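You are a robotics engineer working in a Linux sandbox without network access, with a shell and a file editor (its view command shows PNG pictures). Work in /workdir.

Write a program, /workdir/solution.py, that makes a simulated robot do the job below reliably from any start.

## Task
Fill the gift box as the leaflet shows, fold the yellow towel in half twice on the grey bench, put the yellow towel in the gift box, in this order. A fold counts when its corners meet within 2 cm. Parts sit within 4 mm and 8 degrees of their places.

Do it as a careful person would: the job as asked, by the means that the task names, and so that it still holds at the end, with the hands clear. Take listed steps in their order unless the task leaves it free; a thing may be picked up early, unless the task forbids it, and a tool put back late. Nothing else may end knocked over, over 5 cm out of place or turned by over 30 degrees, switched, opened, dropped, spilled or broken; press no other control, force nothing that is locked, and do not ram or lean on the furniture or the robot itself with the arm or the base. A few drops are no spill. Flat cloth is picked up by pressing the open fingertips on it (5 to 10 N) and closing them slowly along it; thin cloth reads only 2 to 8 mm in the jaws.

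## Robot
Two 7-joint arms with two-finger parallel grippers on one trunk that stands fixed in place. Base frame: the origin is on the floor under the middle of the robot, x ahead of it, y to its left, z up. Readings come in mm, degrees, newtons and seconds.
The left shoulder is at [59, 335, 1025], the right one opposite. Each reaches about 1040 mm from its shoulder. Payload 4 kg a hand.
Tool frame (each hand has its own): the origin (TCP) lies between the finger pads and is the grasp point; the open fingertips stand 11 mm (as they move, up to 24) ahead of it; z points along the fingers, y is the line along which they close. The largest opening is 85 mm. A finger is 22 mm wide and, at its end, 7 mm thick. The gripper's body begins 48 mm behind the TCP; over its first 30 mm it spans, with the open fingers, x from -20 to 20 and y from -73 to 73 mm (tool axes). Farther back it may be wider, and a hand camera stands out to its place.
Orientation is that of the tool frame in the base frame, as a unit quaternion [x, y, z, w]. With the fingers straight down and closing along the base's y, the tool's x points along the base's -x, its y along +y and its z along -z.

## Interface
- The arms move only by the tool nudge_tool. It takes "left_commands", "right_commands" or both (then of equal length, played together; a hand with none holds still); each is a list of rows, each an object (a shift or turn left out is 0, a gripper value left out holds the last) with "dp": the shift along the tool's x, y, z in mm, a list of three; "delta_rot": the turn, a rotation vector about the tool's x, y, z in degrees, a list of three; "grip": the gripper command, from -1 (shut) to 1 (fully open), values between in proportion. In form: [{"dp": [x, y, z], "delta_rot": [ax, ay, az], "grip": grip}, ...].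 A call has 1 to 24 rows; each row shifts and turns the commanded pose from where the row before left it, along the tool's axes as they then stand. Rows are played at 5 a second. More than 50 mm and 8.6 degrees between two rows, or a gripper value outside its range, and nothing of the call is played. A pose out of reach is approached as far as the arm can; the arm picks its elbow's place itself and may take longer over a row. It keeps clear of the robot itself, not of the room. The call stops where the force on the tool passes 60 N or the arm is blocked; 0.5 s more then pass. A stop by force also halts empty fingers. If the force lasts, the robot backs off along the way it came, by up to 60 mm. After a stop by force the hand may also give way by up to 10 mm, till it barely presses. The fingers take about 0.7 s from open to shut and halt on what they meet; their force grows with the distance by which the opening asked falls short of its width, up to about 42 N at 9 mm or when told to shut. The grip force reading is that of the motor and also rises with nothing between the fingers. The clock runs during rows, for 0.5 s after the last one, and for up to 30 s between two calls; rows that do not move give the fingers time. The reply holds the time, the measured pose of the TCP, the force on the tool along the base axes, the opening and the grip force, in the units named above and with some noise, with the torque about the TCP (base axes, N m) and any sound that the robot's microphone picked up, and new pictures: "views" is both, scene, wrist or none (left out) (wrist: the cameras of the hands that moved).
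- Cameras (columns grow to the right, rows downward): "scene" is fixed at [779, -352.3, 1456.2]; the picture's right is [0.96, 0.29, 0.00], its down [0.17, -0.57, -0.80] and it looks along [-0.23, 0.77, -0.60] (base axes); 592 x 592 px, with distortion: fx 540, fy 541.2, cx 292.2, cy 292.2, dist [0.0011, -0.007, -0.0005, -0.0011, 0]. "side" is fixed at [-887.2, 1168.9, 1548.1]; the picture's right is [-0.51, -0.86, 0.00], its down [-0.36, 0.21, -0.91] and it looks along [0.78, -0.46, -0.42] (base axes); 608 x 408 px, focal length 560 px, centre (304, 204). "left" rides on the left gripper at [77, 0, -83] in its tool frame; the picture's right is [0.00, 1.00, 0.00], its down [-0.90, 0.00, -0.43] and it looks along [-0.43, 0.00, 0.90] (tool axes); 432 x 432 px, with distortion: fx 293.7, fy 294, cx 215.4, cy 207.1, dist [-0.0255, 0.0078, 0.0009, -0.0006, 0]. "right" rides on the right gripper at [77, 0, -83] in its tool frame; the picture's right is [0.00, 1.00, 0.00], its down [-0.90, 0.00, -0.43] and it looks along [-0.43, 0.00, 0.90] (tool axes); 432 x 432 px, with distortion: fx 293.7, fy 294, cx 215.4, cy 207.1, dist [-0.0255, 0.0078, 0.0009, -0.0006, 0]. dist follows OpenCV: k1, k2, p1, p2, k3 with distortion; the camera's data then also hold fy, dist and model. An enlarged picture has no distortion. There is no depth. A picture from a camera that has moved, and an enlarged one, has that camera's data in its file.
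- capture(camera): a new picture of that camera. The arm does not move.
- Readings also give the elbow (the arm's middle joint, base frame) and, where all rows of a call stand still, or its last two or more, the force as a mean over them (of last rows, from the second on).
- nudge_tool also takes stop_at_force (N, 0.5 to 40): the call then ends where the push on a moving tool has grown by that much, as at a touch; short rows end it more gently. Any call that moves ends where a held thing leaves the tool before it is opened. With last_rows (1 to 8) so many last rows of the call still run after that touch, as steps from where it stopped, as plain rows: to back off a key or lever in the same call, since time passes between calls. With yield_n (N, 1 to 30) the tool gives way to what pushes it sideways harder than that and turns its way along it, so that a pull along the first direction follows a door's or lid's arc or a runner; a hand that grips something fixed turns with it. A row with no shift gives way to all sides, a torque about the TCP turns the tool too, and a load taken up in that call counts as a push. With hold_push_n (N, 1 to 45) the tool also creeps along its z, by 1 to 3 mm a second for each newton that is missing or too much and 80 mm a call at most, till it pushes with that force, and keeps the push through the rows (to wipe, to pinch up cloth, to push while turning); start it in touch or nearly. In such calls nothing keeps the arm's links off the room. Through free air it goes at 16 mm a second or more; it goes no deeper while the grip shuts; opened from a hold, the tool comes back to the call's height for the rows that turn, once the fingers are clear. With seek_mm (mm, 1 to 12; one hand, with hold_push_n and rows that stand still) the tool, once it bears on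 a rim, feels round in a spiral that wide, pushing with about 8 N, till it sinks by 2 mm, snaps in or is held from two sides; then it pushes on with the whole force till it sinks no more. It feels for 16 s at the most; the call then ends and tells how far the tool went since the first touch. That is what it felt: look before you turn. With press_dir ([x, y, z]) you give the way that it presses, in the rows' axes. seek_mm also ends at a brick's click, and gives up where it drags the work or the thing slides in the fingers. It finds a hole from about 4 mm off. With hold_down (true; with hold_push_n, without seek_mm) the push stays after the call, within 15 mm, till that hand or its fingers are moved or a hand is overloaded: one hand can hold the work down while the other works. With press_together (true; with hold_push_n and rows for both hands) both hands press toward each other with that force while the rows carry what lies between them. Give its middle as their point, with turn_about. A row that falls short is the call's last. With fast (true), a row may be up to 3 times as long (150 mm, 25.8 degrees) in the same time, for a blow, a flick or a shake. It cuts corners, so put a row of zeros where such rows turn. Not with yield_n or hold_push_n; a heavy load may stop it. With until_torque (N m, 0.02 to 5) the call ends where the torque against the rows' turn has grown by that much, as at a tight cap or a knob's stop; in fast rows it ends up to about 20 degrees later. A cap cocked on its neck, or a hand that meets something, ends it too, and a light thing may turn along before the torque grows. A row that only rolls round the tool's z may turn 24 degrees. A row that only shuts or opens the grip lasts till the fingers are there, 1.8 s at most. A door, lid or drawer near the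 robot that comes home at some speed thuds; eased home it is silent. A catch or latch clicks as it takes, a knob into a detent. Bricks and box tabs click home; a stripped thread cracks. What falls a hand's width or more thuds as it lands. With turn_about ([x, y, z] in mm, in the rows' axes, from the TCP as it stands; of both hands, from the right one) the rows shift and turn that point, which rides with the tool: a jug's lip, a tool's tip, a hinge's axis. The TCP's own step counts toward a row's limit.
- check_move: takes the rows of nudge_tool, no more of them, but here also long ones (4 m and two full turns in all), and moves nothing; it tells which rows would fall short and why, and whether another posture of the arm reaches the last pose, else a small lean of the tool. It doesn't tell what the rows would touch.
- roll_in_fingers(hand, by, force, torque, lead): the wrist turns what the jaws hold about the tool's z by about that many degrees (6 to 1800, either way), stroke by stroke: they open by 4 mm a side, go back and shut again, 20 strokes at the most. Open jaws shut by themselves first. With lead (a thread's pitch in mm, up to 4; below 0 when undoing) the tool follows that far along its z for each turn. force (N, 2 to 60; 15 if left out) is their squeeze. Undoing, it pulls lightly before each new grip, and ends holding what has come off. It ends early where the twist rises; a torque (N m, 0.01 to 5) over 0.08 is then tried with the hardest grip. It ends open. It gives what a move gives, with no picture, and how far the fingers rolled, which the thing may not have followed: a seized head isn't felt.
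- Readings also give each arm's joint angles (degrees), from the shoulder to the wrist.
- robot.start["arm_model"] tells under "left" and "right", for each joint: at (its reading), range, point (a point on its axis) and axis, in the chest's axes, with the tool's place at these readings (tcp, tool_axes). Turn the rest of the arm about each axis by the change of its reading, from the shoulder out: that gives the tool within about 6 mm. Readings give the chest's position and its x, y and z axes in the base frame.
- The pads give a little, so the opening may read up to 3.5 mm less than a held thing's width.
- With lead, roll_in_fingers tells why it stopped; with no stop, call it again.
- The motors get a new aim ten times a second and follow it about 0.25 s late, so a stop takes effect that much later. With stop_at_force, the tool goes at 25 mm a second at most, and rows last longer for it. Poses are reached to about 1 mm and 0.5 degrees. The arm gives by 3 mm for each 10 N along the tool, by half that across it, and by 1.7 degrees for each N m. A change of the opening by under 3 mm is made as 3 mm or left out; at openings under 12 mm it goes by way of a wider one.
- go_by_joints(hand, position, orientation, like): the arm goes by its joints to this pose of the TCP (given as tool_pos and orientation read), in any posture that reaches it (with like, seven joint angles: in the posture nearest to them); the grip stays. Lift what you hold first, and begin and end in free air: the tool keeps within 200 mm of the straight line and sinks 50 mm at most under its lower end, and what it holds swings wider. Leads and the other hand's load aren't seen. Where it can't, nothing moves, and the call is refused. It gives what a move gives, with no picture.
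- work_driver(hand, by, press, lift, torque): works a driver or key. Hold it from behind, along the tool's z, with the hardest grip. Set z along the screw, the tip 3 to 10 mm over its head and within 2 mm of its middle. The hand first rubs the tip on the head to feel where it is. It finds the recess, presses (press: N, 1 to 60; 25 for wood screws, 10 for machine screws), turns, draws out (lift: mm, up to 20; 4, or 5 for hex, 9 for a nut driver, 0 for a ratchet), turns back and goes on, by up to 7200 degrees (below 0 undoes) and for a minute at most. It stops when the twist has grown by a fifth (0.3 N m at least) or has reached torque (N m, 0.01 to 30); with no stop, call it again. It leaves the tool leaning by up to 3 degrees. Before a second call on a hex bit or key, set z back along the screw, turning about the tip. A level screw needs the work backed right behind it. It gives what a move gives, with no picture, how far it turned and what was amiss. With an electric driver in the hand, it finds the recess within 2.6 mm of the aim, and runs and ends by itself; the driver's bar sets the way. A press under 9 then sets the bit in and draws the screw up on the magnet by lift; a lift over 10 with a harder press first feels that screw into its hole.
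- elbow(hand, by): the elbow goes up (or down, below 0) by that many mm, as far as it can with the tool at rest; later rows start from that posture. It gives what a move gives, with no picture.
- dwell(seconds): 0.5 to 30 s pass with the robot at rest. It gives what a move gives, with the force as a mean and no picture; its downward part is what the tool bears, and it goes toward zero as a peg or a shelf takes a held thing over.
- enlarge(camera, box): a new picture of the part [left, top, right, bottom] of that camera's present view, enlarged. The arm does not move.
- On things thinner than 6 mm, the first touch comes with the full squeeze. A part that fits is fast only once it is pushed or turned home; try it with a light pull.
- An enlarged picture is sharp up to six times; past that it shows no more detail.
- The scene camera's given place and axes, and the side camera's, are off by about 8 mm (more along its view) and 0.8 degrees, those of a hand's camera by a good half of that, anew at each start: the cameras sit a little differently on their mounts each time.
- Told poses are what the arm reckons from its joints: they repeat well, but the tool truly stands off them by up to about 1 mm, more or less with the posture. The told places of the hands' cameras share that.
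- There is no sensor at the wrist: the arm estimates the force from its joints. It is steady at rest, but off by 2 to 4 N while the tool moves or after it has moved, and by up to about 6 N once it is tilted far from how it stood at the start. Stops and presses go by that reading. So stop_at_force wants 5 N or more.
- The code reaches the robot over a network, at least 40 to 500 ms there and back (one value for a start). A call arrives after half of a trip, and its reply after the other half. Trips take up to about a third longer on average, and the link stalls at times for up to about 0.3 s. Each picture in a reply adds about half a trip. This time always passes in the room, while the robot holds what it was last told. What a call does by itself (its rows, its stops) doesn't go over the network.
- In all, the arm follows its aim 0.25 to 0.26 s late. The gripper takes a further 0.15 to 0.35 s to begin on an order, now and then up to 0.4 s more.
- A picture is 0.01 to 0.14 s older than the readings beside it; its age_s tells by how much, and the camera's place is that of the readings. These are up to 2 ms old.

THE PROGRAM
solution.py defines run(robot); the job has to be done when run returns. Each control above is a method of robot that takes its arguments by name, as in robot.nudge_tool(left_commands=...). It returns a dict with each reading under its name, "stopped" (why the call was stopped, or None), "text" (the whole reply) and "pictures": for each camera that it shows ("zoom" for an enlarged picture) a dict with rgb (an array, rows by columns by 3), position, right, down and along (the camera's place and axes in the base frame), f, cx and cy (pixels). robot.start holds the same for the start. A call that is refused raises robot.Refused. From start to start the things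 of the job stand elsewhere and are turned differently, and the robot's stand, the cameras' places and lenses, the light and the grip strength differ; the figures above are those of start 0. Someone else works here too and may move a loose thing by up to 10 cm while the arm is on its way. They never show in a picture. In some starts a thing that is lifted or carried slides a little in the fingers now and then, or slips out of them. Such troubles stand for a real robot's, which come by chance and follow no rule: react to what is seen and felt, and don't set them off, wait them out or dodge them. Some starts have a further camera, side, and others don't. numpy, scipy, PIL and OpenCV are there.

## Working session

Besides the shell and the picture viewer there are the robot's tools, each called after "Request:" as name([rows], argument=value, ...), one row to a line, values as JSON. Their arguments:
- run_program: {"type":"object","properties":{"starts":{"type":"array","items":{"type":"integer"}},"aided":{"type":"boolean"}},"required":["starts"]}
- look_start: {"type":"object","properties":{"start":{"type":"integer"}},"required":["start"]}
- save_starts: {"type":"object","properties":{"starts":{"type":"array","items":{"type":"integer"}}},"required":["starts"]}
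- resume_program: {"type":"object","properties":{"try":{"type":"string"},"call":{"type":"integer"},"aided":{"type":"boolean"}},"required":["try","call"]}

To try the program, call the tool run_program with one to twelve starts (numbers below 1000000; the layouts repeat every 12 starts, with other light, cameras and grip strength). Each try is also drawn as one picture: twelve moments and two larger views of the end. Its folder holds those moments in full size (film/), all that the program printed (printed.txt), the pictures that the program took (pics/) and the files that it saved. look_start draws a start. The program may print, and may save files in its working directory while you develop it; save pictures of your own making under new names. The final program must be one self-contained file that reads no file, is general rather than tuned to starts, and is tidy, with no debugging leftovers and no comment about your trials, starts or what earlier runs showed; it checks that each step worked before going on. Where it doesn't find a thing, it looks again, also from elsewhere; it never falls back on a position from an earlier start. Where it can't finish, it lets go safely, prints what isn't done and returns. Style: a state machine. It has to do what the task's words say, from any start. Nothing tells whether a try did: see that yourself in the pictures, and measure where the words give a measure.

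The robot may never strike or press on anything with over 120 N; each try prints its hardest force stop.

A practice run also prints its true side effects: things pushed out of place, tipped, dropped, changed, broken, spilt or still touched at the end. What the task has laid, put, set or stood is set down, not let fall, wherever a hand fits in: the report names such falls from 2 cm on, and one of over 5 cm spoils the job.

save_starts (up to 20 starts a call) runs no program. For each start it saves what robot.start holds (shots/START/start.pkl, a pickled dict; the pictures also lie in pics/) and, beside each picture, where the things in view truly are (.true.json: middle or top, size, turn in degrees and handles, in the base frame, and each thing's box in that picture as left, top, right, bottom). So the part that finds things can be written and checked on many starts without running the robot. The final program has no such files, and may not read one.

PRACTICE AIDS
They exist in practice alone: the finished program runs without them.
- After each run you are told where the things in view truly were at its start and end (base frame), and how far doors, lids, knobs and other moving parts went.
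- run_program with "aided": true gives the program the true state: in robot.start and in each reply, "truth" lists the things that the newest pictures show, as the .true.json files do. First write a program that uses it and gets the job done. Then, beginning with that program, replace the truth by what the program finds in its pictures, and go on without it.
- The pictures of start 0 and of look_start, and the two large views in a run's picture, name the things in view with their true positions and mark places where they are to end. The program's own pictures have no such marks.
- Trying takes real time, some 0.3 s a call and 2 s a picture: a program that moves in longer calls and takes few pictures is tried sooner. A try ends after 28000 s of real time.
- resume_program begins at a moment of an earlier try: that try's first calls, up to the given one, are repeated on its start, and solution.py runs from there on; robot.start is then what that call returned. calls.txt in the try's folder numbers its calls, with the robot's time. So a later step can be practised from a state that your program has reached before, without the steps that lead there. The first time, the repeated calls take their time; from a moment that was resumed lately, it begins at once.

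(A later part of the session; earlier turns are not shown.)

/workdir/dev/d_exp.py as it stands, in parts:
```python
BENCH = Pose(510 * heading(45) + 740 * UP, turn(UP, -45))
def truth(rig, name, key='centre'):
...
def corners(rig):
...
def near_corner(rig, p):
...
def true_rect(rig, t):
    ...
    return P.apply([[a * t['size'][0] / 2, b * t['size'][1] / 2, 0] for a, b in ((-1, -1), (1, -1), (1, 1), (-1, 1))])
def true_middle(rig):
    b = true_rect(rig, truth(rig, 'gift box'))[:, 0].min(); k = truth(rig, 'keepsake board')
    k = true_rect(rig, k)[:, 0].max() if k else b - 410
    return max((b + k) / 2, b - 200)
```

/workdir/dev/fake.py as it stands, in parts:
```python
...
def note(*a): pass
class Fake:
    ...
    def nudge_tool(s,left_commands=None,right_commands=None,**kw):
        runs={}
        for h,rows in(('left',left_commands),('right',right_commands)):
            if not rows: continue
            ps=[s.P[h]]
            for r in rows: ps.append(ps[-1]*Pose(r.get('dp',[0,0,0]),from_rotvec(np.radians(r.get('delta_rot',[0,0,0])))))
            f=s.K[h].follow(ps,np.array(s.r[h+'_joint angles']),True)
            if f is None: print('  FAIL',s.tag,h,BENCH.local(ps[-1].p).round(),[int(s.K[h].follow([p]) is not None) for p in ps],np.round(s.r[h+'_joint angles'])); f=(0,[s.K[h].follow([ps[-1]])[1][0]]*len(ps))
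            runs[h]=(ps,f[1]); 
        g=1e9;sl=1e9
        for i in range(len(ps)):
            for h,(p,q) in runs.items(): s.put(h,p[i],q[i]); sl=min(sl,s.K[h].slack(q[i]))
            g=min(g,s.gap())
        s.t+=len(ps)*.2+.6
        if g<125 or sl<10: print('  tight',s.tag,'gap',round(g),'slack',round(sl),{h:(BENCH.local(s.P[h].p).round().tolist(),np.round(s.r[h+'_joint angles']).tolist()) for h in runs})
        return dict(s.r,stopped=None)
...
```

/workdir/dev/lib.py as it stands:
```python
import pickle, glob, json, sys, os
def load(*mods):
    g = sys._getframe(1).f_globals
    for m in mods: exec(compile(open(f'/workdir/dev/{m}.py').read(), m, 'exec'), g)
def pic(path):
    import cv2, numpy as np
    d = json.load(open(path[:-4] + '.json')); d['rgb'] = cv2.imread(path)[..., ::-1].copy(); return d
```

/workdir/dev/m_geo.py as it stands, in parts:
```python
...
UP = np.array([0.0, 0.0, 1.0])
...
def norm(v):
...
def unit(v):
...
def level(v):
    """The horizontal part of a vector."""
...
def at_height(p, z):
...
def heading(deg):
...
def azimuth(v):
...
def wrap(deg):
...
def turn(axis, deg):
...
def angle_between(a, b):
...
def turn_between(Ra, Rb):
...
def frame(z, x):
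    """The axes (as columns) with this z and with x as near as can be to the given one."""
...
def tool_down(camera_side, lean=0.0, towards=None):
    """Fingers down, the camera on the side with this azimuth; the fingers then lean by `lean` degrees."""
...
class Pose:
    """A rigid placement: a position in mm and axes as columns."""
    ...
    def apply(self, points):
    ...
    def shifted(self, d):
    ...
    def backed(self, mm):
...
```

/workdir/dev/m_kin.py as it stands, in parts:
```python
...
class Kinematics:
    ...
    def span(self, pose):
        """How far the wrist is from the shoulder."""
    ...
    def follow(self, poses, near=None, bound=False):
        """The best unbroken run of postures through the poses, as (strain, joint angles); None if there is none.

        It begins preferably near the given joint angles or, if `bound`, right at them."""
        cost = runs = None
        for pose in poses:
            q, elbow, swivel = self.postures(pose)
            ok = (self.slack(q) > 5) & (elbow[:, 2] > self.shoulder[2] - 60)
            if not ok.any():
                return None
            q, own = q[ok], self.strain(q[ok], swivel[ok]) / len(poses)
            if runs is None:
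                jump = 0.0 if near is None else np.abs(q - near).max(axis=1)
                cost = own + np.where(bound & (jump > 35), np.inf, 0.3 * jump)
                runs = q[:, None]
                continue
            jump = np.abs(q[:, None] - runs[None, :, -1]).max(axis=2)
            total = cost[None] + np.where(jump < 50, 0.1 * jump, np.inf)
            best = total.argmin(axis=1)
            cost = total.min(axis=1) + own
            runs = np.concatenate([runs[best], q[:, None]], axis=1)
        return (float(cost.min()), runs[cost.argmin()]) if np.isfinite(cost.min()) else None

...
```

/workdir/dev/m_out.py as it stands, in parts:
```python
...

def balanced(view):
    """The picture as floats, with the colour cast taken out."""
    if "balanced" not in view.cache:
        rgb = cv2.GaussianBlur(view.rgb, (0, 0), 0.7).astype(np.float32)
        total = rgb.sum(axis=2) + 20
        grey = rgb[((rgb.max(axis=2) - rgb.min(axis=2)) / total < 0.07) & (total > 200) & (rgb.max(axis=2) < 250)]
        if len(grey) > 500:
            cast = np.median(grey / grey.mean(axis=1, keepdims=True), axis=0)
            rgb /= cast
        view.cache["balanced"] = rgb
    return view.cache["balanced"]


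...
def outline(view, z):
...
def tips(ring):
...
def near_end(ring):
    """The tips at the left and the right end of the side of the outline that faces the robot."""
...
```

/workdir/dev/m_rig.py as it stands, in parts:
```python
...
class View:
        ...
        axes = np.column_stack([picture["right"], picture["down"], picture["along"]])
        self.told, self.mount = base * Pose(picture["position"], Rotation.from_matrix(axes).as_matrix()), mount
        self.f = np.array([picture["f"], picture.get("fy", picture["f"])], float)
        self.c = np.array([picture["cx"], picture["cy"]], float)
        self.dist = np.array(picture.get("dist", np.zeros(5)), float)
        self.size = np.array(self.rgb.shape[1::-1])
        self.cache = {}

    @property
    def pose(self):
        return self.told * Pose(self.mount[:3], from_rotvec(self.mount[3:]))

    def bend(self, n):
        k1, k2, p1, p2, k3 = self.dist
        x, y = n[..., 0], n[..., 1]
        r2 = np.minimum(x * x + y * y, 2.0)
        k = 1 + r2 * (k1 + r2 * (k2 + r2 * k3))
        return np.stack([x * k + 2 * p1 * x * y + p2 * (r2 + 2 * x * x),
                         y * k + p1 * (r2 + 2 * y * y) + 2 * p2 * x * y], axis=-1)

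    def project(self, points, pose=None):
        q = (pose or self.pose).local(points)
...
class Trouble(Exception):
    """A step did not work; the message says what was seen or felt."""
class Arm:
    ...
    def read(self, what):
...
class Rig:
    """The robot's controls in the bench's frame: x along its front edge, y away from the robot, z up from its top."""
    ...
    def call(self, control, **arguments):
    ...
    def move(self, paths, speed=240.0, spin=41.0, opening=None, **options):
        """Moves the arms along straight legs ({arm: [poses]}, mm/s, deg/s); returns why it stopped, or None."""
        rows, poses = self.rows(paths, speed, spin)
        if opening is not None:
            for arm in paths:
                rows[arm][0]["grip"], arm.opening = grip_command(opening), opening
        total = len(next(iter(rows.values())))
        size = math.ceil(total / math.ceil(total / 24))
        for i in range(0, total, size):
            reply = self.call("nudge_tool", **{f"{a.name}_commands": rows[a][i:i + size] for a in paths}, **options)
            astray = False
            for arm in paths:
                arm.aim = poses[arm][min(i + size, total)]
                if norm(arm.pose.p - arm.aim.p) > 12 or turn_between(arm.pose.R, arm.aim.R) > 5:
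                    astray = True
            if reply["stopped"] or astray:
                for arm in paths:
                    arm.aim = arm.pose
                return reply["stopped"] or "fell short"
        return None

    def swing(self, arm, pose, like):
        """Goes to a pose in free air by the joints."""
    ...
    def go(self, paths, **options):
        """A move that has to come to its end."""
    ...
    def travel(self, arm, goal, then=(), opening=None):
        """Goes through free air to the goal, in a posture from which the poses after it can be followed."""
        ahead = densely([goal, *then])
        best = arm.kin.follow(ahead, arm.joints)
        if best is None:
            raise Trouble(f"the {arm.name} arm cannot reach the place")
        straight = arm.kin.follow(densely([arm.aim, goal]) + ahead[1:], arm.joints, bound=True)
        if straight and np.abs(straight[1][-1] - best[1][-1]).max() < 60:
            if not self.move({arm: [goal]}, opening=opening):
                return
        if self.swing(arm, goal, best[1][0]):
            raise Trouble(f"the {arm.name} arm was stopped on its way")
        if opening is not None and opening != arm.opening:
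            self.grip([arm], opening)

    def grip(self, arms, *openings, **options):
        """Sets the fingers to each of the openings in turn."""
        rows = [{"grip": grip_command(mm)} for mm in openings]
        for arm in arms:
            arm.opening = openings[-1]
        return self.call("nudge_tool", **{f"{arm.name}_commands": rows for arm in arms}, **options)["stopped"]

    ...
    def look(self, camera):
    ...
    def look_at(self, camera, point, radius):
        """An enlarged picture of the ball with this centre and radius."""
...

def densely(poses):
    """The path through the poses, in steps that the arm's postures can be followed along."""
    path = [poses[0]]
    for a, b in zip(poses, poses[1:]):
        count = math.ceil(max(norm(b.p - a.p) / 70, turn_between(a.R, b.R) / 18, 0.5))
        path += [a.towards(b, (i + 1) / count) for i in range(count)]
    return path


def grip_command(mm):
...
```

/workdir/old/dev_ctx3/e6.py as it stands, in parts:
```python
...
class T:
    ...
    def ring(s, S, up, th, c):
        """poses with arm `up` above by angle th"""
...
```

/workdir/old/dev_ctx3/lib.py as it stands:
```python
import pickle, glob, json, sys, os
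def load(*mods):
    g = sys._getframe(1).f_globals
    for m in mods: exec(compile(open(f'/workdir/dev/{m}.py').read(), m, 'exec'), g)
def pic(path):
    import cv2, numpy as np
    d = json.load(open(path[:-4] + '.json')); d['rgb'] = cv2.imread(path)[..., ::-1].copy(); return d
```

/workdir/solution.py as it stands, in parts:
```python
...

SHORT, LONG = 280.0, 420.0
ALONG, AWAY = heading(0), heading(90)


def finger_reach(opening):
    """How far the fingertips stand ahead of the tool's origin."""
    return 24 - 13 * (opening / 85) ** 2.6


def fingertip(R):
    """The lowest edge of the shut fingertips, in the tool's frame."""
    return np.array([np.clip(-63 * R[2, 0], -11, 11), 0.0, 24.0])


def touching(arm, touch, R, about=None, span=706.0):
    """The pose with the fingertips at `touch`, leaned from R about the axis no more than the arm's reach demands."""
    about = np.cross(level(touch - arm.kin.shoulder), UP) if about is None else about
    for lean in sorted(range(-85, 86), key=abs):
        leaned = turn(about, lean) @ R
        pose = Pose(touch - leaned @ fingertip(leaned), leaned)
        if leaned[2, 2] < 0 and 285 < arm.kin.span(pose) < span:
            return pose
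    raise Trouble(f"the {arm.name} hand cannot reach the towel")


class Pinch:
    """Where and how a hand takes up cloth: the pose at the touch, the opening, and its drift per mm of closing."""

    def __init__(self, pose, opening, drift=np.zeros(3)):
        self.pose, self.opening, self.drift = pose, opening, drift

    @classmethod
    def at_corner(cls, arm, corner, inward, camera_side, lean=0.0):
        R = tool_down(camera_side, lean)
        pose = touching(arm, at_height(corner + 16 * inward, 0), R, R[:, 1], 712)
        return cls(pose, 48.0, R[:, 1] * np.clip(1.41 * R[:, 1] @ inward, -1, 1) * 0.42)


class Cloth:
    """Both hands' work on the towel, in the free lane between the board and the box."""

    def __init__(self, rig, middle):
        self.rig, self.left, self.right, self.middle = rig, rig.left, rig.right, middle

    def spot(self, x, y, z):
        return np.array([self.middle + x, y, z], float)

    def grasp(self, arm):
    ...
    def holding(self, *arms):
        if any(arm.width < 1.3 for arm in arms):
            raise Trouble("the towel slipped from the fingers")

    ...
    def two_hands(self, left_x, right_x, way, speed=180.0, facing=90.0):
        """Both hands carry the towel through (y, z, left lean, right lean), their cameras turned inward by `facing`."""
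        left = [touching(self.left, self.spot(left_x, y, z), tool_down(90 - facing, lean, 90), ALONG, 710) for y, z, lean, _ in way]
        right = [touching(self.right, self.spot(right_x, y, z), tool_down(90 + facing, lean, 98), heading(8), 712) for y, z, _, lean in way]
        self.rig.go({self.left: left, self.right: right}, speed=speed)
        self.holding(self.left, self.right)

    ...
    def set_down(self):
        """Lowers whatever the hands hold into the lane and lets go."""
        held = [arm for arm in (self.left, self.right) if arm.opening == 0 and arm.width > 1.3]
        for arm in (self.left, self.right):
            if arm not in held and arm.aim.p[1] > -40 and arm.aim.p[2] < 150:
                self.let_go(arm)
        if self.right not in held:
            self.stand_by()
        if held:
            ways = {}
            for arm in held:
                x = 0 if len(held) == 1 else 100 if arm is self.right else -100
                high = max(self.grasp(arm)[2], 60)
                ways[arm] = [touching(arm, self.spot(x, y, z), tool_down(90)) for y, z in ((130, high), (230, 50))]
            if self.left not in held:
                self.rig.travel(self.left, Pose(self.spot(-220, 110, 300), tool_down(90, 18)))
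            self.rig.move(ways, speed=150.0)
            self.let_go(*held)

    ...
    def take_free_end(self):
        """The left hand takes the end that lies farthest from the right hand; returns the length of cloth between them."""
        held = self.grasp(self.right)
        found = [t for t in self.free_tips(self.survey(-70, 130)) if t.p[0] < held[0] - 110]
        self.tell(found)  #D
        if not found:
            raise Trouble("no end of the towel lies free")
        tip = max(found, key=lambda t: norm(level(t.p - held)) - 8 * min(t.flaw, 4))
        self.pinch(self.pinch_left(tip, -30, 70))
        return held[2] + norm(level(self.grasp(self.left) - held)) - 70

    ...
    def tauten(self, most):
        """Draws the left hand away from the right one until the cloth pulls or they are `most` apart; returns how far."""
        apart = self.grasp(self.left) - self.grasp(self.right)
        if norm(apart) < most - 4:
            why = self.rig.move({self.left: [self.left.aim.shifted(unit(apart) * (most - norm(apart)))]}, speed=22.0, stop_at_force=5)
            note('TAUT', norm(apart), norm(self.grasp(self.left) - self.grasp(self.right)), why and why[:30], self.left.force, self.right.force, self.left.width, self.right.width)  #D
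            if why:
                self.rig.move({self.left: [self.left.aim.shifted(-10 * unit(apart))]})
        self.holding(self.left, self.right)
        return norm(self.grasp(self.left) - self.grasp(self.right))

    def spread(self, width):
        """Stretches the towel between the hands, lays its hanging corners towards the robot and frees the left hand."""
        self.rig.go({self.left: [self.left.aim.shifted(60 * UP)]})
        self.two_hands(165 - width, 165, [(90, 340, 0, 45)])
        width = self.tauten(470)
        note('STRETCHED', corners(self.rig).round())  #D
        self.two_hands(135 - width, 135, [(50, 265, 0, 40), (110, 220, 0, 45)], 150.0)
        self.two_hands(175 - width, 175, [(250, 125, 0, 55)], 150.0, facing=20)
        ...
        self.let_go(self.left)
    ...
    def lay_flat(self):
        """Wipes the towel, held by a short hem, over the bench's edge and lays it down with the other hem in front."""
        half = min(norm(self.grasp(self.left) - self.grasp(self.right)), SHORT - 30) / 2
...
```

```bash
cd /workdir/dev; mkdir -p ../old/dev_ctx4; cp *.py ../old/dev_ctx4/
python3 - <<'E'
s=open('m_rig.py').read()
s=s.replace('''            astray = False
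            for arm in paths:
                arm.aim = poses[arm][min(i + size, total)]
                if norm(arm.pose.p - arm.aim.p) > 12 or turn_between(arm.pose.R, arm.aim.R) > 5:
                    astray = True
            if reply["stopped"] or astray:
''','''            for arm in paths:
                arm.aim = poses[arm][min(i + size, total)]
            if not reply["stopped"] and any(arm.astray for arm in paths):
                self.call("dwell", seconds=1.0)
            if reply["stopped"] or any(arm.astray for arm in paths):
''')
s=s.replace('''    @property
    def joints(self):''','''    @property
    def astray(self):
        return norm(self.pose.p - self.aim.p) > 12 or turn_between(self.pose.R, self.aim.R) > 5

    @property
    def joints(self):''')
a=s.index('        straight = arm.kin.follow(densely([arm.aim, goal])'); b=s.index('    def grip(self')
s=s[:a]+'''        straight = arm.kin.follow(densely([arm.aim, goal]) + ahead[1:], arm.joints, bound=True)
        if straight and np.abs(straight[1][-1] - best[1][-1]).max() < 60:
            if not self.move({arm: [goal]}, opening=opening):
                return
        best = arm.kin.follow(densely([aloft(goal), goal]) + ahead[1:], arm.joints) or best
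        if arm.aim.p[2] < SAFE_HEIGHT - 5:
            self.move({arm: [aloft(arm.aim)]})
        if self.swing(arm, aloft(goal), best[1][0]):
            raise Trouble(f"the {arm.name} arm was stopped on its way")
        self.go({arm: [goal]}, opening=opening)

'''+s[b:]
s=s.replace('''def densely(poses):''','''SAFE_HEIGHT = 230.0


def aloft(pose):
    """The pose drawn back and up to where the arm may swing freely."""
    way = unit(UP - pose.R[:, 2])
    return pose.shifted(way * max(0.0, SAFE_HEIGHT - pose.p[2]) / way[2])


def densely(poses):''')
open('m_rig.py','w').write(s)

s=open('m_out.py').read()
s+='''

def near_hem(ring):
    """The ends of a whole short hem that lies flat and faces the robot, or None."""
    a, b = near_end(ring)
    if a is None or max(a.flaw, b.flaw) > 2.2 or not SHORT - 14 < norm(b.p - a.p) < SHORT + 20:
        return None
    off = (ring - a.p) @ np.cross(UP, unit(b.p - a.p))
    along = (ring - a.p) @ unit(b.p - a.p)
    between = (along > 30) & (along < SHORT - 30) & (off < 60)
    return (a.p, b.p) if np.abs(off[between]).max() < 8 else None


class Oblong:
    """The rectangle that fits an outline: its frame at the near left corner, its size, and how well it is filled."""

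    def __init__(self, ring):
        flat = ring[:, :2].astype(np.float32)
        R = turn(UP, (cv2.minAreaRect(flat)[2] + 45) % 90 - 45)
        for _ in range(2):
            local = ring @ R
            low, high = local.min(axis=0), local.max(axis=0)
            inner = (local > low + 0.12 * (high - low)) & (local < high - 0.12 * (high - low))
            lower = local < (low + high) / 2
            sides = [[local[inner[:, 1 - i] & (lower[:, i] == first)] for first in (True, False)] for i in (0, 1)]
            slopes = [np.polyfit(side[:, 1 - i], side[:, i], 1)[0] * (1 if i else -1) for i in (0, 1) for side in sides[i]]
            R, fitted = R @ turn(UP, math.degrees(np.median(slopes))), R
        low, high = ([np.median(sides[i][k][:, i]) for i in (0, 1)] for k in (0, 1))
        self.frame, self.size = Pose(fitted @ [*low, 0.0], fitted), np.subtract(high, low)
        self.overall = np.ptp(local[:, :2], axis=0)
        self.fill = cv2.contourArea(flat) / self.overall.prod()
'''
s=s.replace('''def balanced(view):''','''SHORT, LONG = 280.0, 420.0


def balanced(view):''')
open('m_out.py','w').write(s)
E
cat > m_cloth.py <<'E'


# ---------------------------------------------------------------- handling the towel

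ALONG, AWAY = heading(0), heading(90)
SINGLE_LAYER = 6.2


def finger_reach(opening):
    """How far the fingertips stand ahead of the tool's origin."""
    return 24 - 13 * (opening / 85) ** 2.6


def fingertip(R):
    """The lowest edge of the shut fingertips, in the tool's frame."""
    return np.array([np.clip(-63 * R[2, 0], -11, 11), 0.0, 24.0])


def touching(arm, touch, R, about=None, span=708.0):
    """The pose with the fingertips at `touch`, leaned from R about the axis no more than the arm's reach demands."""
    about = np.cross(level(touch - arm.kin.shoulder), UP) if about is None else about
    for lean in sorted(range(-85, 86), key=abs):
        leaned = turn(about, lean) @ R
        pose = Pose(touch - leaned @ fingertip(leaned), leaned)
        if leaned[2, 2] < 0 and 258 < arm.kin.span(pose) < span:
            return pose
    raise Trouble(f"the {arm.name} hand cannot reach the towel")


class Pinch:
    """Where and how a hand takes up cloth: the pose at the touch, the opening, and its drift per mm of closing."""

    def __init__(self, pose, opening, drift=np.zeros(3), clear=20.0):
        self.pose, self.opening, self.drift, self.clear = pose, opening, drift, clear

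    @classmethod
    def at_corner(cls, arm, tip, camera_side, lean=0.0):
        R = tool_down(camera_side, lean)
        pose = touching(arm, at_height(tip.p + 16 * tip.inward, 0), R, R[:, 1], 712)
        return cls(pose, 48.0, R[:, 1] * np.clip(1.41 * R[:, 1] @ tip.inward, -1, 1) * 0.42, 22.0 if tip.flaw < 1 else 45.0)

    @classmethod
    def across(cls, arm, edge, inward, R, about, bite=38.0, drift=0.0, clear=20.0):
        """One finger comes down beside the edge, the other one `bite` inside it."""
        pose = touching(arm, at_height(edge + inward * (bite - 12) / 2, 0), R, about, 718)
        return cls(pose, bite + 12, inward * drift, clear)


class Cloth:
    """Both hands' work on the towel, in the free lane between the board and the box."""

    def __init__(self, rig, middle):
        self.rig, self.left, self.right = rig, rig.left, rig.right
        self.lane = Pose([middle, 0.0, 0.0])

    def spot(self, x, y, z):
        return self.lane.apply([x, y, z])

    def grasp(self, arm):
        return arm.aim.apply(fingertip(arm.aim.R))

    def apart(self):
        return norm(self.grasp(self.left) - self.grasp(self.right))

    def holding(self, *arms):
        if any(arm.width < 1.3 for arm in arms):
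            raise Trouble("the towel slipped from the fingers")

    def stand_by(self):
        pose = Pose(self.spot(200, -40, 170), tool_down(100, 20))
        if norm(self.right.aim.p - pose.p) > 5:
            self.rig.travel(self.right, pose, opening=50.0)

    def survey(self, x=0.0, y=110.0, z=4.0):
        self.rig.travel(self.left, Pose(self.spot(x, y, 300), tool_down(90, 18)), opening=85.0)
        return outline(self.rig.look("left"), z)

    def make_room(self):
        self.rig.travel(self.left, Pose(self.spot(-280, 130, 280), tool_down(90, 10)))

    def pinch(self, pinches, push=7.0):
        rig = self.rig
        for arm, pinch in pinches.items():
            rig.travel(arm, pinch.pose.shifted((pinch.clear + 55) * UP), [pinch.pose], opening=pinch.opening)
        rig.go({arm: [pinch.pose.shifted(pinch.clear * UP)] for arm, pinch in pinches.items()})
        rows = {}
        for arm, pinch in pinches.items():
            rig.move({arm: [pinch.pose.backed(finger_reach(pinch.opening) - 24).shifted(-3 * UP)]}, speed=25, stop_at_force=5)
            openings = [*np.linspace(pinch.opening, 12, 7), 0.0]
            rows[f"{arm.name}_commands"] = [
                {"grip": grip_command(b), "dp": (pinch.pose.R.T @ pinch.drift * (a - max(b, 6)) + [0, 0, 0.01]).tolist()}
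                for a, b in zip(openings, openings[1:])] + [{}] * 3
        rig.call("nudge_tool", **rows, hold_push_n=push)
        for arm in pinches:
            arm.aim, arm.opening = arm.pose, 0.0
            note('PINCH', arm.name, 'w', arm.width, self.grasp(arm).round(), 'lean', angle_between(arm.aim.R[:, 2], -UP), near_corner(rig, self.grasp(arm)))  #D
        self.holding(*pinches)

    def let_go(self, *arms):
        self.rig.grip(arms, 50.0)
        self.withdraw(*arms)

    def withdraw(self, *arms):
        self.rig.move({arm: [arm.aim.backed(45).shifted(15 * UP), arm.aim.backed(70).shifted(60 * UP)] for arm in arms})

    def two_hands(self, frame, left_x, right_x, way, speed=180.0, facing=40.0):
        """Both hands carry the towel through (y, z, left lean, right lean), their cameras turned inward by `facing`."""
        ahead, axis = azimuth(frame.R[:, 1]), frame.R[:, 0]
        left = [touching(self.left, frame.apply([left_x, y, z]), tool_down(ahead - facing, lean, ahead), axis) for y, z, lean, _ in way]
        right = [touching(self.right, frame.apply([right_x, y, z]), tool_down(ahead + facing, lean, ahead), axis, 712) for y, z, _, lean in way]
        self.rig.go({self.left: left, self.right: right}, speed=speed)
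        self.holding(self.left, self.right)

    def set_down(self):
        """Lowers whatever the hands hold into the lane and lets go."""
        held = [arm for arm in (self.left, self.right) if arm.opening == 0 and arm.width > 1.3]
        for arm in (self.left, self.right):
            if arm not in held and arm.aim.p[2] < 140:
                self.let_go(arm)
        if self.right not in held:
            self.stand_by()
        if held:
            if self.left not in held:
                self.make_room()
            ways = {}
            for arm in held:
                x = 0 if len(held) == 1 else 90 if arm is self.right else -90
                high = max(self.grasp(arm)[2], 60)
                ways[arm] = [touching(arm, self.spot(x, y, z), tool_down(90)) for y, z in ((100, high), (190, 45))]
            self.rig.move(ways, speed=150.0)
            self.let_go(*held)

    # Opening out

    def free_tips(self, ring):
        return [t for t in tips(ring) if 0 < t.p[1] < 345 and t.angle < 150]

    def pinch_left(self, tip, low, high, lean=0.0):
        side = np.clip(wrap(azimuth(tip.inward) - 90) + 90, low, high)
        return {self.left: Pinch.at_corner(self.left, tip, side, lean)}

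    def pinch_right(self, tip):
        return {self.right: Pinch.at_corner(self.right, tip, np.clip(wrap(azimuth(tip.inward) - 90) + 90, 95, 122))}

    def within_right_reach(self, tip):
        return norm(level(tip.p - self.right.kin.shoulder)) < 925 and self.lane.local(tip.p)[0] < 150

    def pick_over(self, ring):
        """The left hand lifts the towel by its top layer and lays it down with its ends towards the robot."""
        middle = at_height(ring.mean(axis=0), 0)
        R = tool_down(90)
        self.pinch({self.left: Pinch(touching(self.left, middle, R, R[:, 1]), 42.0, clear=55.0)})
        way = [middle + 150 * UP] + [self.spot(0, y, z) for y, z in ((110, 380), (20, 310), (70, 235), (200, 110), (240, 50))]
        self.rig.go({self.left: [touching(self.left, p, tool_down(90, 15)) for p in way]}, speed=180.0)
        self.let_go(self.left)

    def take_corner(self, tip):
        """The right hand takes a tip and draws the towel out: a single corner high, so that the opposite one trails."""
        self.make_room()
        self.pinch(self.pinch_right(tip))
        if self.right.width < SINGLE_LAYER and tip.flaw < 2.5:
            way = [(self.grasp(self.right) + 100 * UP, 120)]
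            way += [(self.spot(x, 120, z), 140) for x, z in ((0, 330), (-110, 495), (-60, 450), (150, 240))]
        else:
            way = [(self.grasp(self.right) + 50 * UP, 110), (self.spot(130, 30, 70), 120)]
        self.rig.go({self.right: [touching(self.right, p, tool_down(side, 35, 100)) for p, side in way]}, speed=180.0)
        self.holding(self.right)

    def take_free_end(self):
        """The left hand takes the end that lies farthest from the right hand."""
        held = self.grasp(self.right)
        found = [t for t in self.free_tips(self.survey(-60, 130)) if norm(level(t.p - held)) > 130]
        self.tell(found)  #D
        if not found:
            raise Trouble("no end of the towel lies free")
        tip = max(found, key=lambda t: norm(level(t.p - held)) - 8 * min(t.flaw, 4))
        towards = azimuth(held - tip.p)
        self.pinch(self.pinch_left(tip, towards - 20, towards + 60, -8.0))

    def tell(self, found):  #D
        held = self.grasp(self.right)  #D
        note('TIPS', ' '.join(f'({t.p[0]:.0f},{t.p[1]:.0f} f{t.flaw:.1f} d{norm(t.p - held):.0f} {near_corner(self.rig, t.p)})' for t in found))  #D

    def tauten(self, most):
        """Draws the left hand away from the right one until the cloth pulls or they are `most` apart; returns how far."""
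        away, room = unit(self.grasp(self.left) - self.grasp(self.right)), most - self.apart()
        if room > 4:
            why = self.rig.move({self.left: [self.left.aim.shifted(away * room)]}, speed=24.0, stop_at_force=5)
            note('TAUT', most - room, self.apart(), why and why[:20], self.left.width, self.right.width)  #D
            if why:
                self.rig.move({self.left: [self.left.aim.shifted(-10 * away)]})
        self.holding(self.left, self.right)
        return self.apart()

    def spread(self):
        """Stretches the towel between the hands, lays its hanging corners towards the robot and frees the left hand."""
        width = max(self.apart(), 190.0)
        self.rig.go({arm: [arm.aim.shifted(60 * UP)] for arm in (self.left, self.right) if arm.aim.p[2] < 150})
        self.two_hands(self.lane, 150 - width, 150, [(90, 340, 0, 40)])
        width = self.tauten(460)
        note('STRETCHED', corners(self.rig).round())  #D
        self.two_hands(self.lane, 150 - width, 150, [(40, 275, 0, 35), (105, 220, 0, 40), (245, 125, 0, 50)], 150.0)
        self.rig.go({self.left: [touching(self.left, self.spot(max(175 - width, -170), 275, 70), tool_down(60))]}, speed=150.0)
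        self.let_go(self.left)

    def next_corner(self):
        """The corner that shares a short hem with the one in the right hand, if it lies free."""
        held = self.grasp(self.right)
        found = [t for t in self.free_tips(self.survey(-30)) if t.p[1] < held[1] - 70]
        self.tell(found)  #D
        found = [t for t in found if 170 < norm(t.p - held) < SHORT + 5 and t.p[0] < held[0] - 55 and t.flaw < 4]
        return min(found, key=lambda t: t.flaw, default=None)

    def lay_aside(self):
        self.rig.go({self.right: [touching(self.right, self.spot(110, 235, 50), tool_down(120))]})
        self.let_go(self.right)

    def lay_flat(self):
        """Wipes the towel, held by a short hem, over the bench's edge and lays it down with the other hem in front."""
        half = min(self.apart(), SHORT - 35) / 2
        self.rig.go({arm: [arm.aim.shifted(50 * UP)] for arm in (self.left, self.right)})
        self.two_hands(self.lane, -half, half, [(130, 240, 0, 40), (70, 450, 15, 40)], facing=30.0)
        half = self.tauten(SHORT - 22) / 2
        self.two_hands(self.lane, -half, half, [(-60, 450, 15, 35)], facing=30.0)
        note('HUNG', corners(self.rig).round())  #D
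        self.two_hands(self.lane, -half, half, [(-60, 290, 10, 25), (90, 255, 15, 35), (195, 235, 20, 50), (232, 190, 15, 55),
                                                (228, 110, 5, 55), (170, 35, 0, 45)], 150.0, facing=30.0)
        self.let_go(self.left, self.right)

    # Folding

    def lower_hem(self, expected):
        """The frame at the middle of the hem that lies on the bench, from its left corner as the left hand's camera sees it."""
        corner = expected.apply([-SHORT / 2, 0, 0])
        found = [t for t in tips(outline(self.rig.look("left"), 4.0)) if norm(level(t.p - corner)) < 55 and t.flaw < 3]
        if not found:
            raise Trouble("the towel's lower hem is not where it was laid")
        tip = min(found, key=lambda t: t.flaw)
        hem = tip.paths[0][4:int(min(tip.runs[0], 120) / 2)]
        along = np.linalg.svd(hem - hem.mean(axis=0))[2][0]
        along = unit(level(along * np.sign(along[0])))
        return Pose(at_height(tip.p + along * SHORT / 2, 0), turn(UP, azimuth(along)))

    def fold_once(self, a, b):
        """Takes the near hem by its ends a and b, lays the other hem in front and folds the first one down on it."""
        along = unit(level(b - a))
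        inward = np.cross(UP, along)
        ahead = azimuth(inward)
        self.pinch({self.left: Pinch.across(self.left, a + 14 * along, inward, tool_down(ahead - 90, 2, ahead), inward),
                    self.right: Pinch.across(self.right, b - 14 * along, inward, tool_down(ahead + 90, 2, ahead), along)})
        if max(self.left.width, self.right.width) > SINGLE_LAYER + 0.6:
            raise Trouble("the near edge of the towel is not a single layer")
        half = self.apart() / 2
        self.two_hands(self.lane, -half, half, [(50, 50, 0, 10), (50, 200, 0, 30), (10, 400, 15, 35), (-60, 400, 15, 25)], 200.0, 90.0)
        self.two_hands(self.lane, -half, half, [(-60, 270, 10, 15), (90, 235, 20, 35), (242, 225, 30, 60), (270, 150, 30, 65),
                                                (205, 160, 25, 55), (170, 145, 15, 45), (125, 105, 0, 35)], 150.0, 90.0)
        hem = self.lower_hem(Pose(self.spot(0, 20, 0)))
        note('HEM', hem.apply([[-140, 0, 0], [140, 0, 0]])[:, :2].round(), corners(self.rig).round())  #D
        self.two_hands(hem, -half - 8, half - 8, [(65, 60, 0, 25), (38, 24, 0, 20)], 110.0, 90.0)
        self.slip_out([self.left, self.right], hem.R @ [0, -20, 12], 50.0)

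    def slip_out(self, arms, shift, opening):
        """Opens the fingers while they move off the cloth's edge, and lifts them."""
        self.rig.move({arm: [arm.aim.shifted(shift * [0.4, 0.4, 0.25]), arm.aim.shifted(shift)] for arm in arms}, speed=40.0, opening=opening)
        self.rig.move({arm: [arm.aim.shifted(90 * UP)] for arm in arms})

    def fold_again(self, sheet):
        """Takes the right edge of the folded towel in both hands and lays it on the left one."""
        frame, (width, length) = sheet.frame, sheet.size
        inward, ahead = -frame.R[:, 0], frame.R[:, 1]

        def axes(tilt, lean):
            return turn(frame.R[:, 0], lean) @ tool_down(azimuth(ahead), tilt, azimuth(inward))

        far, near = frame.apply([width, length - 24, 0]), frame.apply([width, 14, 0])
        self.pinch({self.left: Pinch.across(self.left, far, inward, axes(7, 0), inward, drift=0.5),
                    self.right: Pinch.across(self.right, near, inward, axes(7, 20), inward, drift=0.5)})
        half = width / 2
        way = [(45, 25, 5, 5, 25), (80, 70, 0, 0, 30), (half, half - 38, 0, 5, 35), (half + 45, 75, 0, 10, 35), (width - 52, 42, 0, 15, 35)]
        self.rig.go({self.left: [touching(self.left, far + d * inward + z * UP, axes(tilt, 0), inward) for d, z, tilt, _, _ in way],
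                     self.right: [touching(self.right, near + d * inward + z * UP, axes(tilt, lean), inward, 716) for d, z, _, tilt, lean in way]},
                    speed=100.0)
        self.holding(self.left, self.right)
        self.slip_out([self.left, self.right], 45 * inward + 5 * UP, 55.0)

    def carry(self, stack, bay):
        """Takes the folded towel by its open end and lays it along the box's bay, given as the frame of its floor."""
        arm, width = self.left, stack.size[0]
        inward, grip = stack.frame.R[:, 1], 0.42 * width
        ahead = azimuth(inward)
        self.pinch({arm: Pinch.across(arm, stack.frame.apply([grip, 0, 0]), inward, tool_down(ahead - 90, 16, ahead), inward,
                                      bite=48.0, drift=0.5, clear=32.0)}, push=8.0)
        skew = 90 - angle_between(arm.aim.R[:, 0], UP)
        start = self.grasp(arm)
        self.rig.go({arm: [touching(arm, start + [0, 0, z] + d * inward, turn(inward, -skew) @ tool_down(ahead - 90, tilt, ahead), inward)
                           for d, z, tilt in ((15, 45, 10), (70, 150, 5), (120, 260, 0))]}, speed=110.0)
        self.holding(arm)
        note('LIFTED', arm.width, skew, corners(self.rig).round())  #D
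        if bay.R[:, 1] @ (bay.p - arm.kin.shoulder) < 0:
            bay = Pose(bay.p, bay.R @ turn(UP, 180))
        ahead = azimuth(bay.R[:, 1])
        way = [touching(arm, bay.apply([grip - width / 2, y, z]), tool_down(ahead - 90, tilt, ahead), span=716)
               for y, z, tilt in ((95, 290, 0), (105, 185, 0), (70, 150, 0), (5, 100, 0), (-35, 62, 3), (-52, 32, 5))]
        self.rig.travel(arm, way[0], way[1:])
        self.holding(arm)
        self.rig.go({arm: way[1:2]}, speed=110.0)  #D
        note('OVER', bay.local(corners(self.rig)).round(), angle_between(arm.aim.R[:, 2], -UP)); self.rig.look_at('scene', bay.p + 80 * UP, 220)  #D
        self.rig.go({arm: way[1:]}, speed=110.0)
        self.slip_out([arm], bay.R @ [0, -18, 14], 58.0)
        note('LAID', bay.local(corners(self.rig)).round()); self.rig.look_at('scene', bay.p, 200)  #D
E
cat > e22.py <<'E'
def run(robot):
    rig = Rig(robot, BENCH)
    if 'scene' not in rig.lenses: rig.look('scene')
    s = Cloth(rig, true_middle(rig)); note('MIDDLE', s.lane.p[0])
    box = truth(rig, 'gift box'); bay = rig.base * Pose(at_height(box['centre'], 744), turn(UP, box['yaw'])) * Pose([49, 0, 0])
    state, last, rounds = 'open', None, 0
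    while robot.clock < LIMIT:
        try:
            s.stand_by(); ring = s.survey(z=dict(open=4, once=9, twice=14)[state]); note('STATE', state, corners(rig).round())
            if state != 'open':
                o = Oblong(ring); note('OBLONG', o.frame.p, azimuth(o.frame.R[:, 0]), o.size, o.overall, round(o.fill, 3))
                if state == 'once': s.fold_again(o); state = 'twice'; continue
                s.carry(o, bay); return
            hem = near_hem(ring); a, b = near_end(ring); found = s.free_tips(ring); s.tell([t for t in found if t.p[1] < 170])
            was, last = last, None
            if hem and hem[1][1] < 48:
                s.fold_once(*hem); state = 'once'; continue
            if (hem or was == 'flat' and a and norm(a.p - b.p) > 170) and s.within_right_reach(b):
                s.pinch({**s.pinch_left(a, 60, 100), **s.pinch_right(b)}); s.lay_flat(); last = 'flat' if was != 'flat' else None; continue
            reach = [t for t in found if s.within_right_reach(t)]; rounds += 1
            if not reach or rounds % 4 == 0:
                s.pick_over(ring); continue
            s.take_corner(min(reach, key=lambda t: min(t.flaw, 4) * 25 + t.p[1])); s.take_free_end(); s.spread()
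            tip = s.next_corner()
            if tip is None: s.lay_aside(); continue
            s.pinch(s.pinch_left(tip, 140, 150, -15)); s.lay_flat(); last = 'flat'
        except (Trouble, robot.Refused) as e:
            note('TROUBLE', e); s.set_down(); state = 'open'
LIMIT = 260
E
python3 - <<'E'
s=open('/workdir/dev/d_exp.py').read()
a=s.index('def true_middle')
s=s[:a]+'''def true_middle(rig):
    c = true_rect(rig, truth(rig, 'gift box')); e = np.vstack([np.linspace(c[i], c[i - 1], 60) for i in range(4)]); b = e[e[:, 1] < 270, 0].min(); k = truth(rig, 'keepsake board')
    k = true_rect(rig, k)[:, 0].max() if k else b - 410
    return min(max(b - 200, k + 150), b - 165)
'''
open('/workdir/dev/d_exp.py','w').write(s)
E
cat > t_f.py <<'E'
from fake import *
import fake
class T: 
    def __init__(s,p,a,f=0): s.p=np.array(p,float); s.inward=heading(a); s.flaw=f; s.angle=90
class O:
    def __init__(s,p,w,l): s.frame=Pose(p); s.size=np.array([w,l])
for n in map(int,sys.argv[1:]):
    f=Fake(n); rig=Rig(f,BENCH); s=Cloth(rig,true_middle(rig)); print(n,s.lane.p)
    box = truth(rig, 'gift box'); bay = rig.base * Pose(at_height(box['centre'], 744), turn(UP, box['yaw'])) * Pose([49, 0, 0])
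    rig.look=lambda c:None; rig.look_at=lambda *a:None; fake.outline=lambda *a:None; s.tell=lambda f:0
    f.tag='stand'; s.stand_by(); s.survey(); f.tag='over'; s.pick_over(np.array([s.spot(60,200,0)])); s.survey()
    f.tag='heap'; s.take_corner(T(s.spot(40,100,0),80,5)); s.free_tips=lambda r:[T(s.spot(60,280,0),-80)]; s.take_free_end(); s.spread(); s.survey(); s.lay_aside(); s.stand_by(); s.survey()
    f.tag='right'; s.take_corner(T(s.spot(-100,60,0),80))
    s.free_tips=lambda r:[T(s.spot(-80,110,0),10)]; f.tag='end'; w=s.take_free_end()
    f.tag='spread'; s.spread(); s.free_tips=lambda r:[T(s.spot(40,70,0),100)]; f.tag='D'; t=s.next_corner(); s.pinch(s.pinch_left(t,140,150,-15)); f.tag='flat'; s.lay_flat(); s.stand_by(); s.survey(); print(f.t)
    s.lower_hem=lambda e:e
    f.tag='f1'; s.fold_once(s.spot(-140,25,0),s.spot(140,25,0)); s.stand_by(); s.survey()
    f.tag='f2'; s.fold_again(O(s.spot(-145,20,0),282,208)); s.stand_by(); s.survey()
    f.tag='carry'; s.carry(O(s.spot(-145,20,0),145,208),bay); print(f.t)
E
python3 t_f.py 4 1 7
```

```text
4 [-90.47012947   0.           0.        ]
  tight right gap 73 slack 28 {'right': ([-187.0, 67.0, 102.0], [84.0, 74.0, -0.0, 30.0, 35.0, 43.0, -52.0])}
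  tight right gap 72 slack 28 {'right': ([-187.0, 67.0, 47.0], [84.0, 78.0, 0.0, 30.0, 38.0, 39.0, -57.0])}
  tight right gap 72 slack 27 {'right': ([-187.0, 69.0, 20.0], [84.0, 81.0, 0.0, 29.0, 39.0, 38.0, -58.0])}
  tight right gap 77 slack 27 {'right': ([-181.0, 70.0, 20.0], [83.0, 80.0, -0.0, 31.0, 40.0, 37.0, -59.0])}
  tight right gap 81 slack 29 {'right': ([-164.0, 101.0, 458.0], [79.0, 50.0, -0.0, 35.0, 30.0, 32.0, -4.0])}
  tight right gap 108 slack 30 {'right': ([54.0, 112.0, 264.0], [62.0, 57.0, -0.0, 33.0, 5.0, 56.0, 32.0])}
165.79999999999998Traceback (most recent call last):
  File "/workdir/dev/t_f.py", line 17, in <module>
    f.tag='f1'; s.fold_once(s.spot(-140,25,0),s.spot(140,25,0)); s.stand_by(); s.survey()
                ~~~~~~~~~~~^^^^^^^^^^^^^^^^^^^^^^^^^^^^^^^^^^^^
  File "m_cloth", line 249, in fold_once
  File "m_cloth", line 84, in pinch
  File "m_rig", line 157, in travel
fake.Trouble: the left arm cannot reach the place
```

```bash
cd /workdir/dev; sed -i 's/ok = (self.slack(q) > 5)/ok = (self.slack(q) > 2)/' m_kin.py; sed -i "s/if g<125 or sl<10: print('  tight',s.tag,'gap',round(g),'slack',round(sl),{h:(BENCH.local(s.P\[h\].p).round().tolist(),np.round(s.r\[h+'_joint angles'\]).tolist()) for h in runs})/if g<120 or sl<3: print('  tight',s.tag,'gap',round(g),'slack',round(sl),str({h:(BENCH.local(s.P[h].p).round().astype(int).tolist(),np.round(s.r[h+'_joint angles']).astype(int).tolist()) for h in s.P}).replace(', ',','))/" fake.py; python3 t_f.py 4 1 7
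```

```text
4 [-90.47012947   0.           0.        ]
  tight right gap 73 slack 28 {'left': ([-370,130,280],[-75,9,0,102,-6,60,33]),'right': ([-187,67,102],[84,74,0,30,35,43,-52])}
  tight right gap 72 slack 28 {'left': ([-370,130,280],[-75,9,0,102,-6,60,33]),'right': ([-187,67,47],[84,78,0,30,38,39,-57])}
  tight right gap 72 slack 27 {'left': ([-370,130,280],[-75,9,0,102,-6,60,33]),'right': ([-187,69,20],[84,81,0,29,39,38,-58])}
  tight right gap 77 slack 27 {'left': ([-370,130,280],[-75,9,0,102,-6,60,33]),'right': ([-181,70,20],[83,80,0,31,40,37,-59])}
  tight right gap 81 slack 29 {'left': ([-370,130,280],[-75,9,0,102,-6,60,33]),'right': ([-164,101,458],[79,50,0,35,30,32,-4])}
  tight right gap 108 slack 30 {'left': ([-370,130,280],[-75,9,0,102,-6,60,33]),'right': ([54,112,264],[62,57,0,33,5,56,32])}
165.79999999999998
  tight f2 gap 110 slack 38 {'left': ([-183,204,66],[-44,36,0,107,0,37,-1]),'right': ([-177,30,67],[79,67,0,48,11,28,-37])}
  tight f2 gap 77 slack 35 {'left': ([-228,204,71],[-50,36,0,106,0,38,5]),'right': ([-222,30,72],[82,72,0,37,12,35,-40])}
  tight f2 gap 61 slack 29 {'left': ([-228,204,161],[-50,27,0,100,0,53,5]),'right': ([-222,30,162],[82,67,0,31,10,45,-37])}
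  tight f2 gap 61 slack 29 {'left': ([-228,204,161],[-50,27,0,100,0,53,5]),'right': ([110,-40,170],[60,43,0,71,2,46,-6])}
  tight carry gap 124 slack 3 {'left': ([-174,33,18],[0,46,0,142,83,35,-36]),'right': ([110,-40,170],[60,43,0,71,2,46,-6])}
  tight carry gap 124 slack 3 {'left': ([-174,60,18],[-4,46,0,139,81,36,-29]),'right': ([110,-40,170],[60,43,0,71,2,46,-6])}
248.4
1 [76.93007805  0.          0.        ]
166.19999999999996
  tight carry gap 110 slack 25 {'left': ([463,117,60],[19,71,0,28,5,74,26]),'right': ([277,-40,170],[43,41,0,76,-6,44,16])}
  tight carry gap 105 slack 26 {'left': ([463,99,74],[20,68,0,32,5,73,25]),'right': ([277,-40,170],[43,41,0,76,-6,44,16])}
  tight carry gap 105 slack 18 {'left': ([463,99,164],[20,67,0,20,5,87,26]),'right': ([277,-40,170],[43,41,0,76,-6,44,16])}
248.39999999999998
7 [42.66572547  0.          0.        ]
166.19999999999996
249.59999999999997
```

```bash
cd /workdir/dev; python3 - <<'E'
s=open('m_cloth.py').read()
s=s.replace('''        return {self.right: Pinch.at_corner(self.right, tip, np.clip(wrap(azimuth(tip.inward) - 90) + 90, 95, 122))}''',
'''        outward = azimuth(tip.p - self.right.kin.shoulder)
        return {self.right: Pinch.at_corner(self.right, tip, outward + np.clip(wrap(azimuth(tip.inward) - outward), -2, 18))}''')
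s=s.replace('''self.right: [touching(self.right, p, tool_down(side, 35, 100)) for p, side in way]''','''self.right: [touching(self.right, p, tool_down(side, 35, 112)) for p, side in way]''')
s=s.replace('''        way = [(45, 25, 5, 5, 25), (80, 70, 0, 0, 30), (half, half - 38, 0, 5, 35), (half + 45, 75, 0, 10, 35), (width - 52, 42, 0, 15, 35)]
''','''        shy = np.clip(-0.2 * (frame.p[0] + 140), 0, 10)
        way = [(45, 25, 5, 5, 25), (80, 70, 0, 0, 30), (half, half - 38, 0, 5, 33), (half + 45, 75, 0, 10 + shy, 32), (width - 52, 42, 0, 15 + shy, 30)]
''')
s=s.replace('''        self.rig.move({arm: [arm.aim.shifted(90 * UP)] for arm in arms})

    def fold_again''','''        self.rig.move({arm: [arm.aim.shifted(40 * UP), arm.aim.shifted(40 * UP).backed(55)] for arm in arms})

    def fold_again''')
s=s.replace('''        arm, width = self.left, stack.size[0]
''','''        arm, width = self.left, stack.size[0]
        self.rig.travel(self.right, PARKED)
''')
s=s.replace('''SINGLE_LAYER = 6.2
''','''SINGLE_LAYER = 6.2
PARKED = Pose([260.0, -230.0, 280.0], tool_down(100, 10))
''')
open('m_cloth.py','w').write(s)
s=open('d_exp.py').read()
s=s.replace("return min(max(b - 200, k + 150), b - 165)","return min(max(b - 200, k + 150, -10), b - 165)")
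open('d_exp.py','w').write(s)
E
python3 t_f.py 4 0 1 9 10
```

```text
4 [-61.1979248   0.          0.       ]
165.79999999999998
  tight carry gap 326 slack 3 {'left': ([-147,33,18],[0,43,0,142,84,31,-37]),'right': ([260,-230,280],[46,17,0,92,-2,61,10])}
  tight carry gap 327 slack 3 {'left': ([-147,60,18],[-4,42,0,139,82,32,-29]),'right': ([260,-230,280],[46,17,0,92,-2,61,10])}
250.80000000000004
0 [-10.   0.   0.]
165.59999999999997
  tight carry gap 326 slack 3 {'left': ([-99,33,18],[0,38,0,142,89,24,-41]),'right': ([260,-230,280],[46,17,0,92,-2,61,10])}
  tight carry gap 328 slack 3 {'left': ([-99,60,17],[-4,38,0,139,85,24,-33]),'right': ([260,-230,280],[46,17,0,92,-2,61,10])}
250.60000000000002
1 [76.93007805  0.          0.        ]
165.59999999999997
250.00000000000003
9 [2.16085886 0.         0.        ]
165.59999999999997
250.00000000000003
10 [66.63665171  0.          0.        ]
165.59999999999997
  swing carry left [-17.  15. 230.] [  3.  -2.  -0. 126.  18.  48.  31.]
  tight carry gap 329 slack 3 {'left': ([-19,33,15],[0,36,0,142,121,15,-76]),'right': ([260,-230,280],[46,17,0,92,-2,61,10])}
  tight carry gap 329 slack 3 {'left': ([-19,60,15],[-4,36,0,139,114,13,-64]),'right': ([260,-230,280],[46,17,0,92,-2,61,10])}
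252.8
```

```bash
cd /workdir; dev/mk m_out.py m_cloth.py e22.py
```

```text
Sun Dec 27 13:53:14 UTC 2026
```

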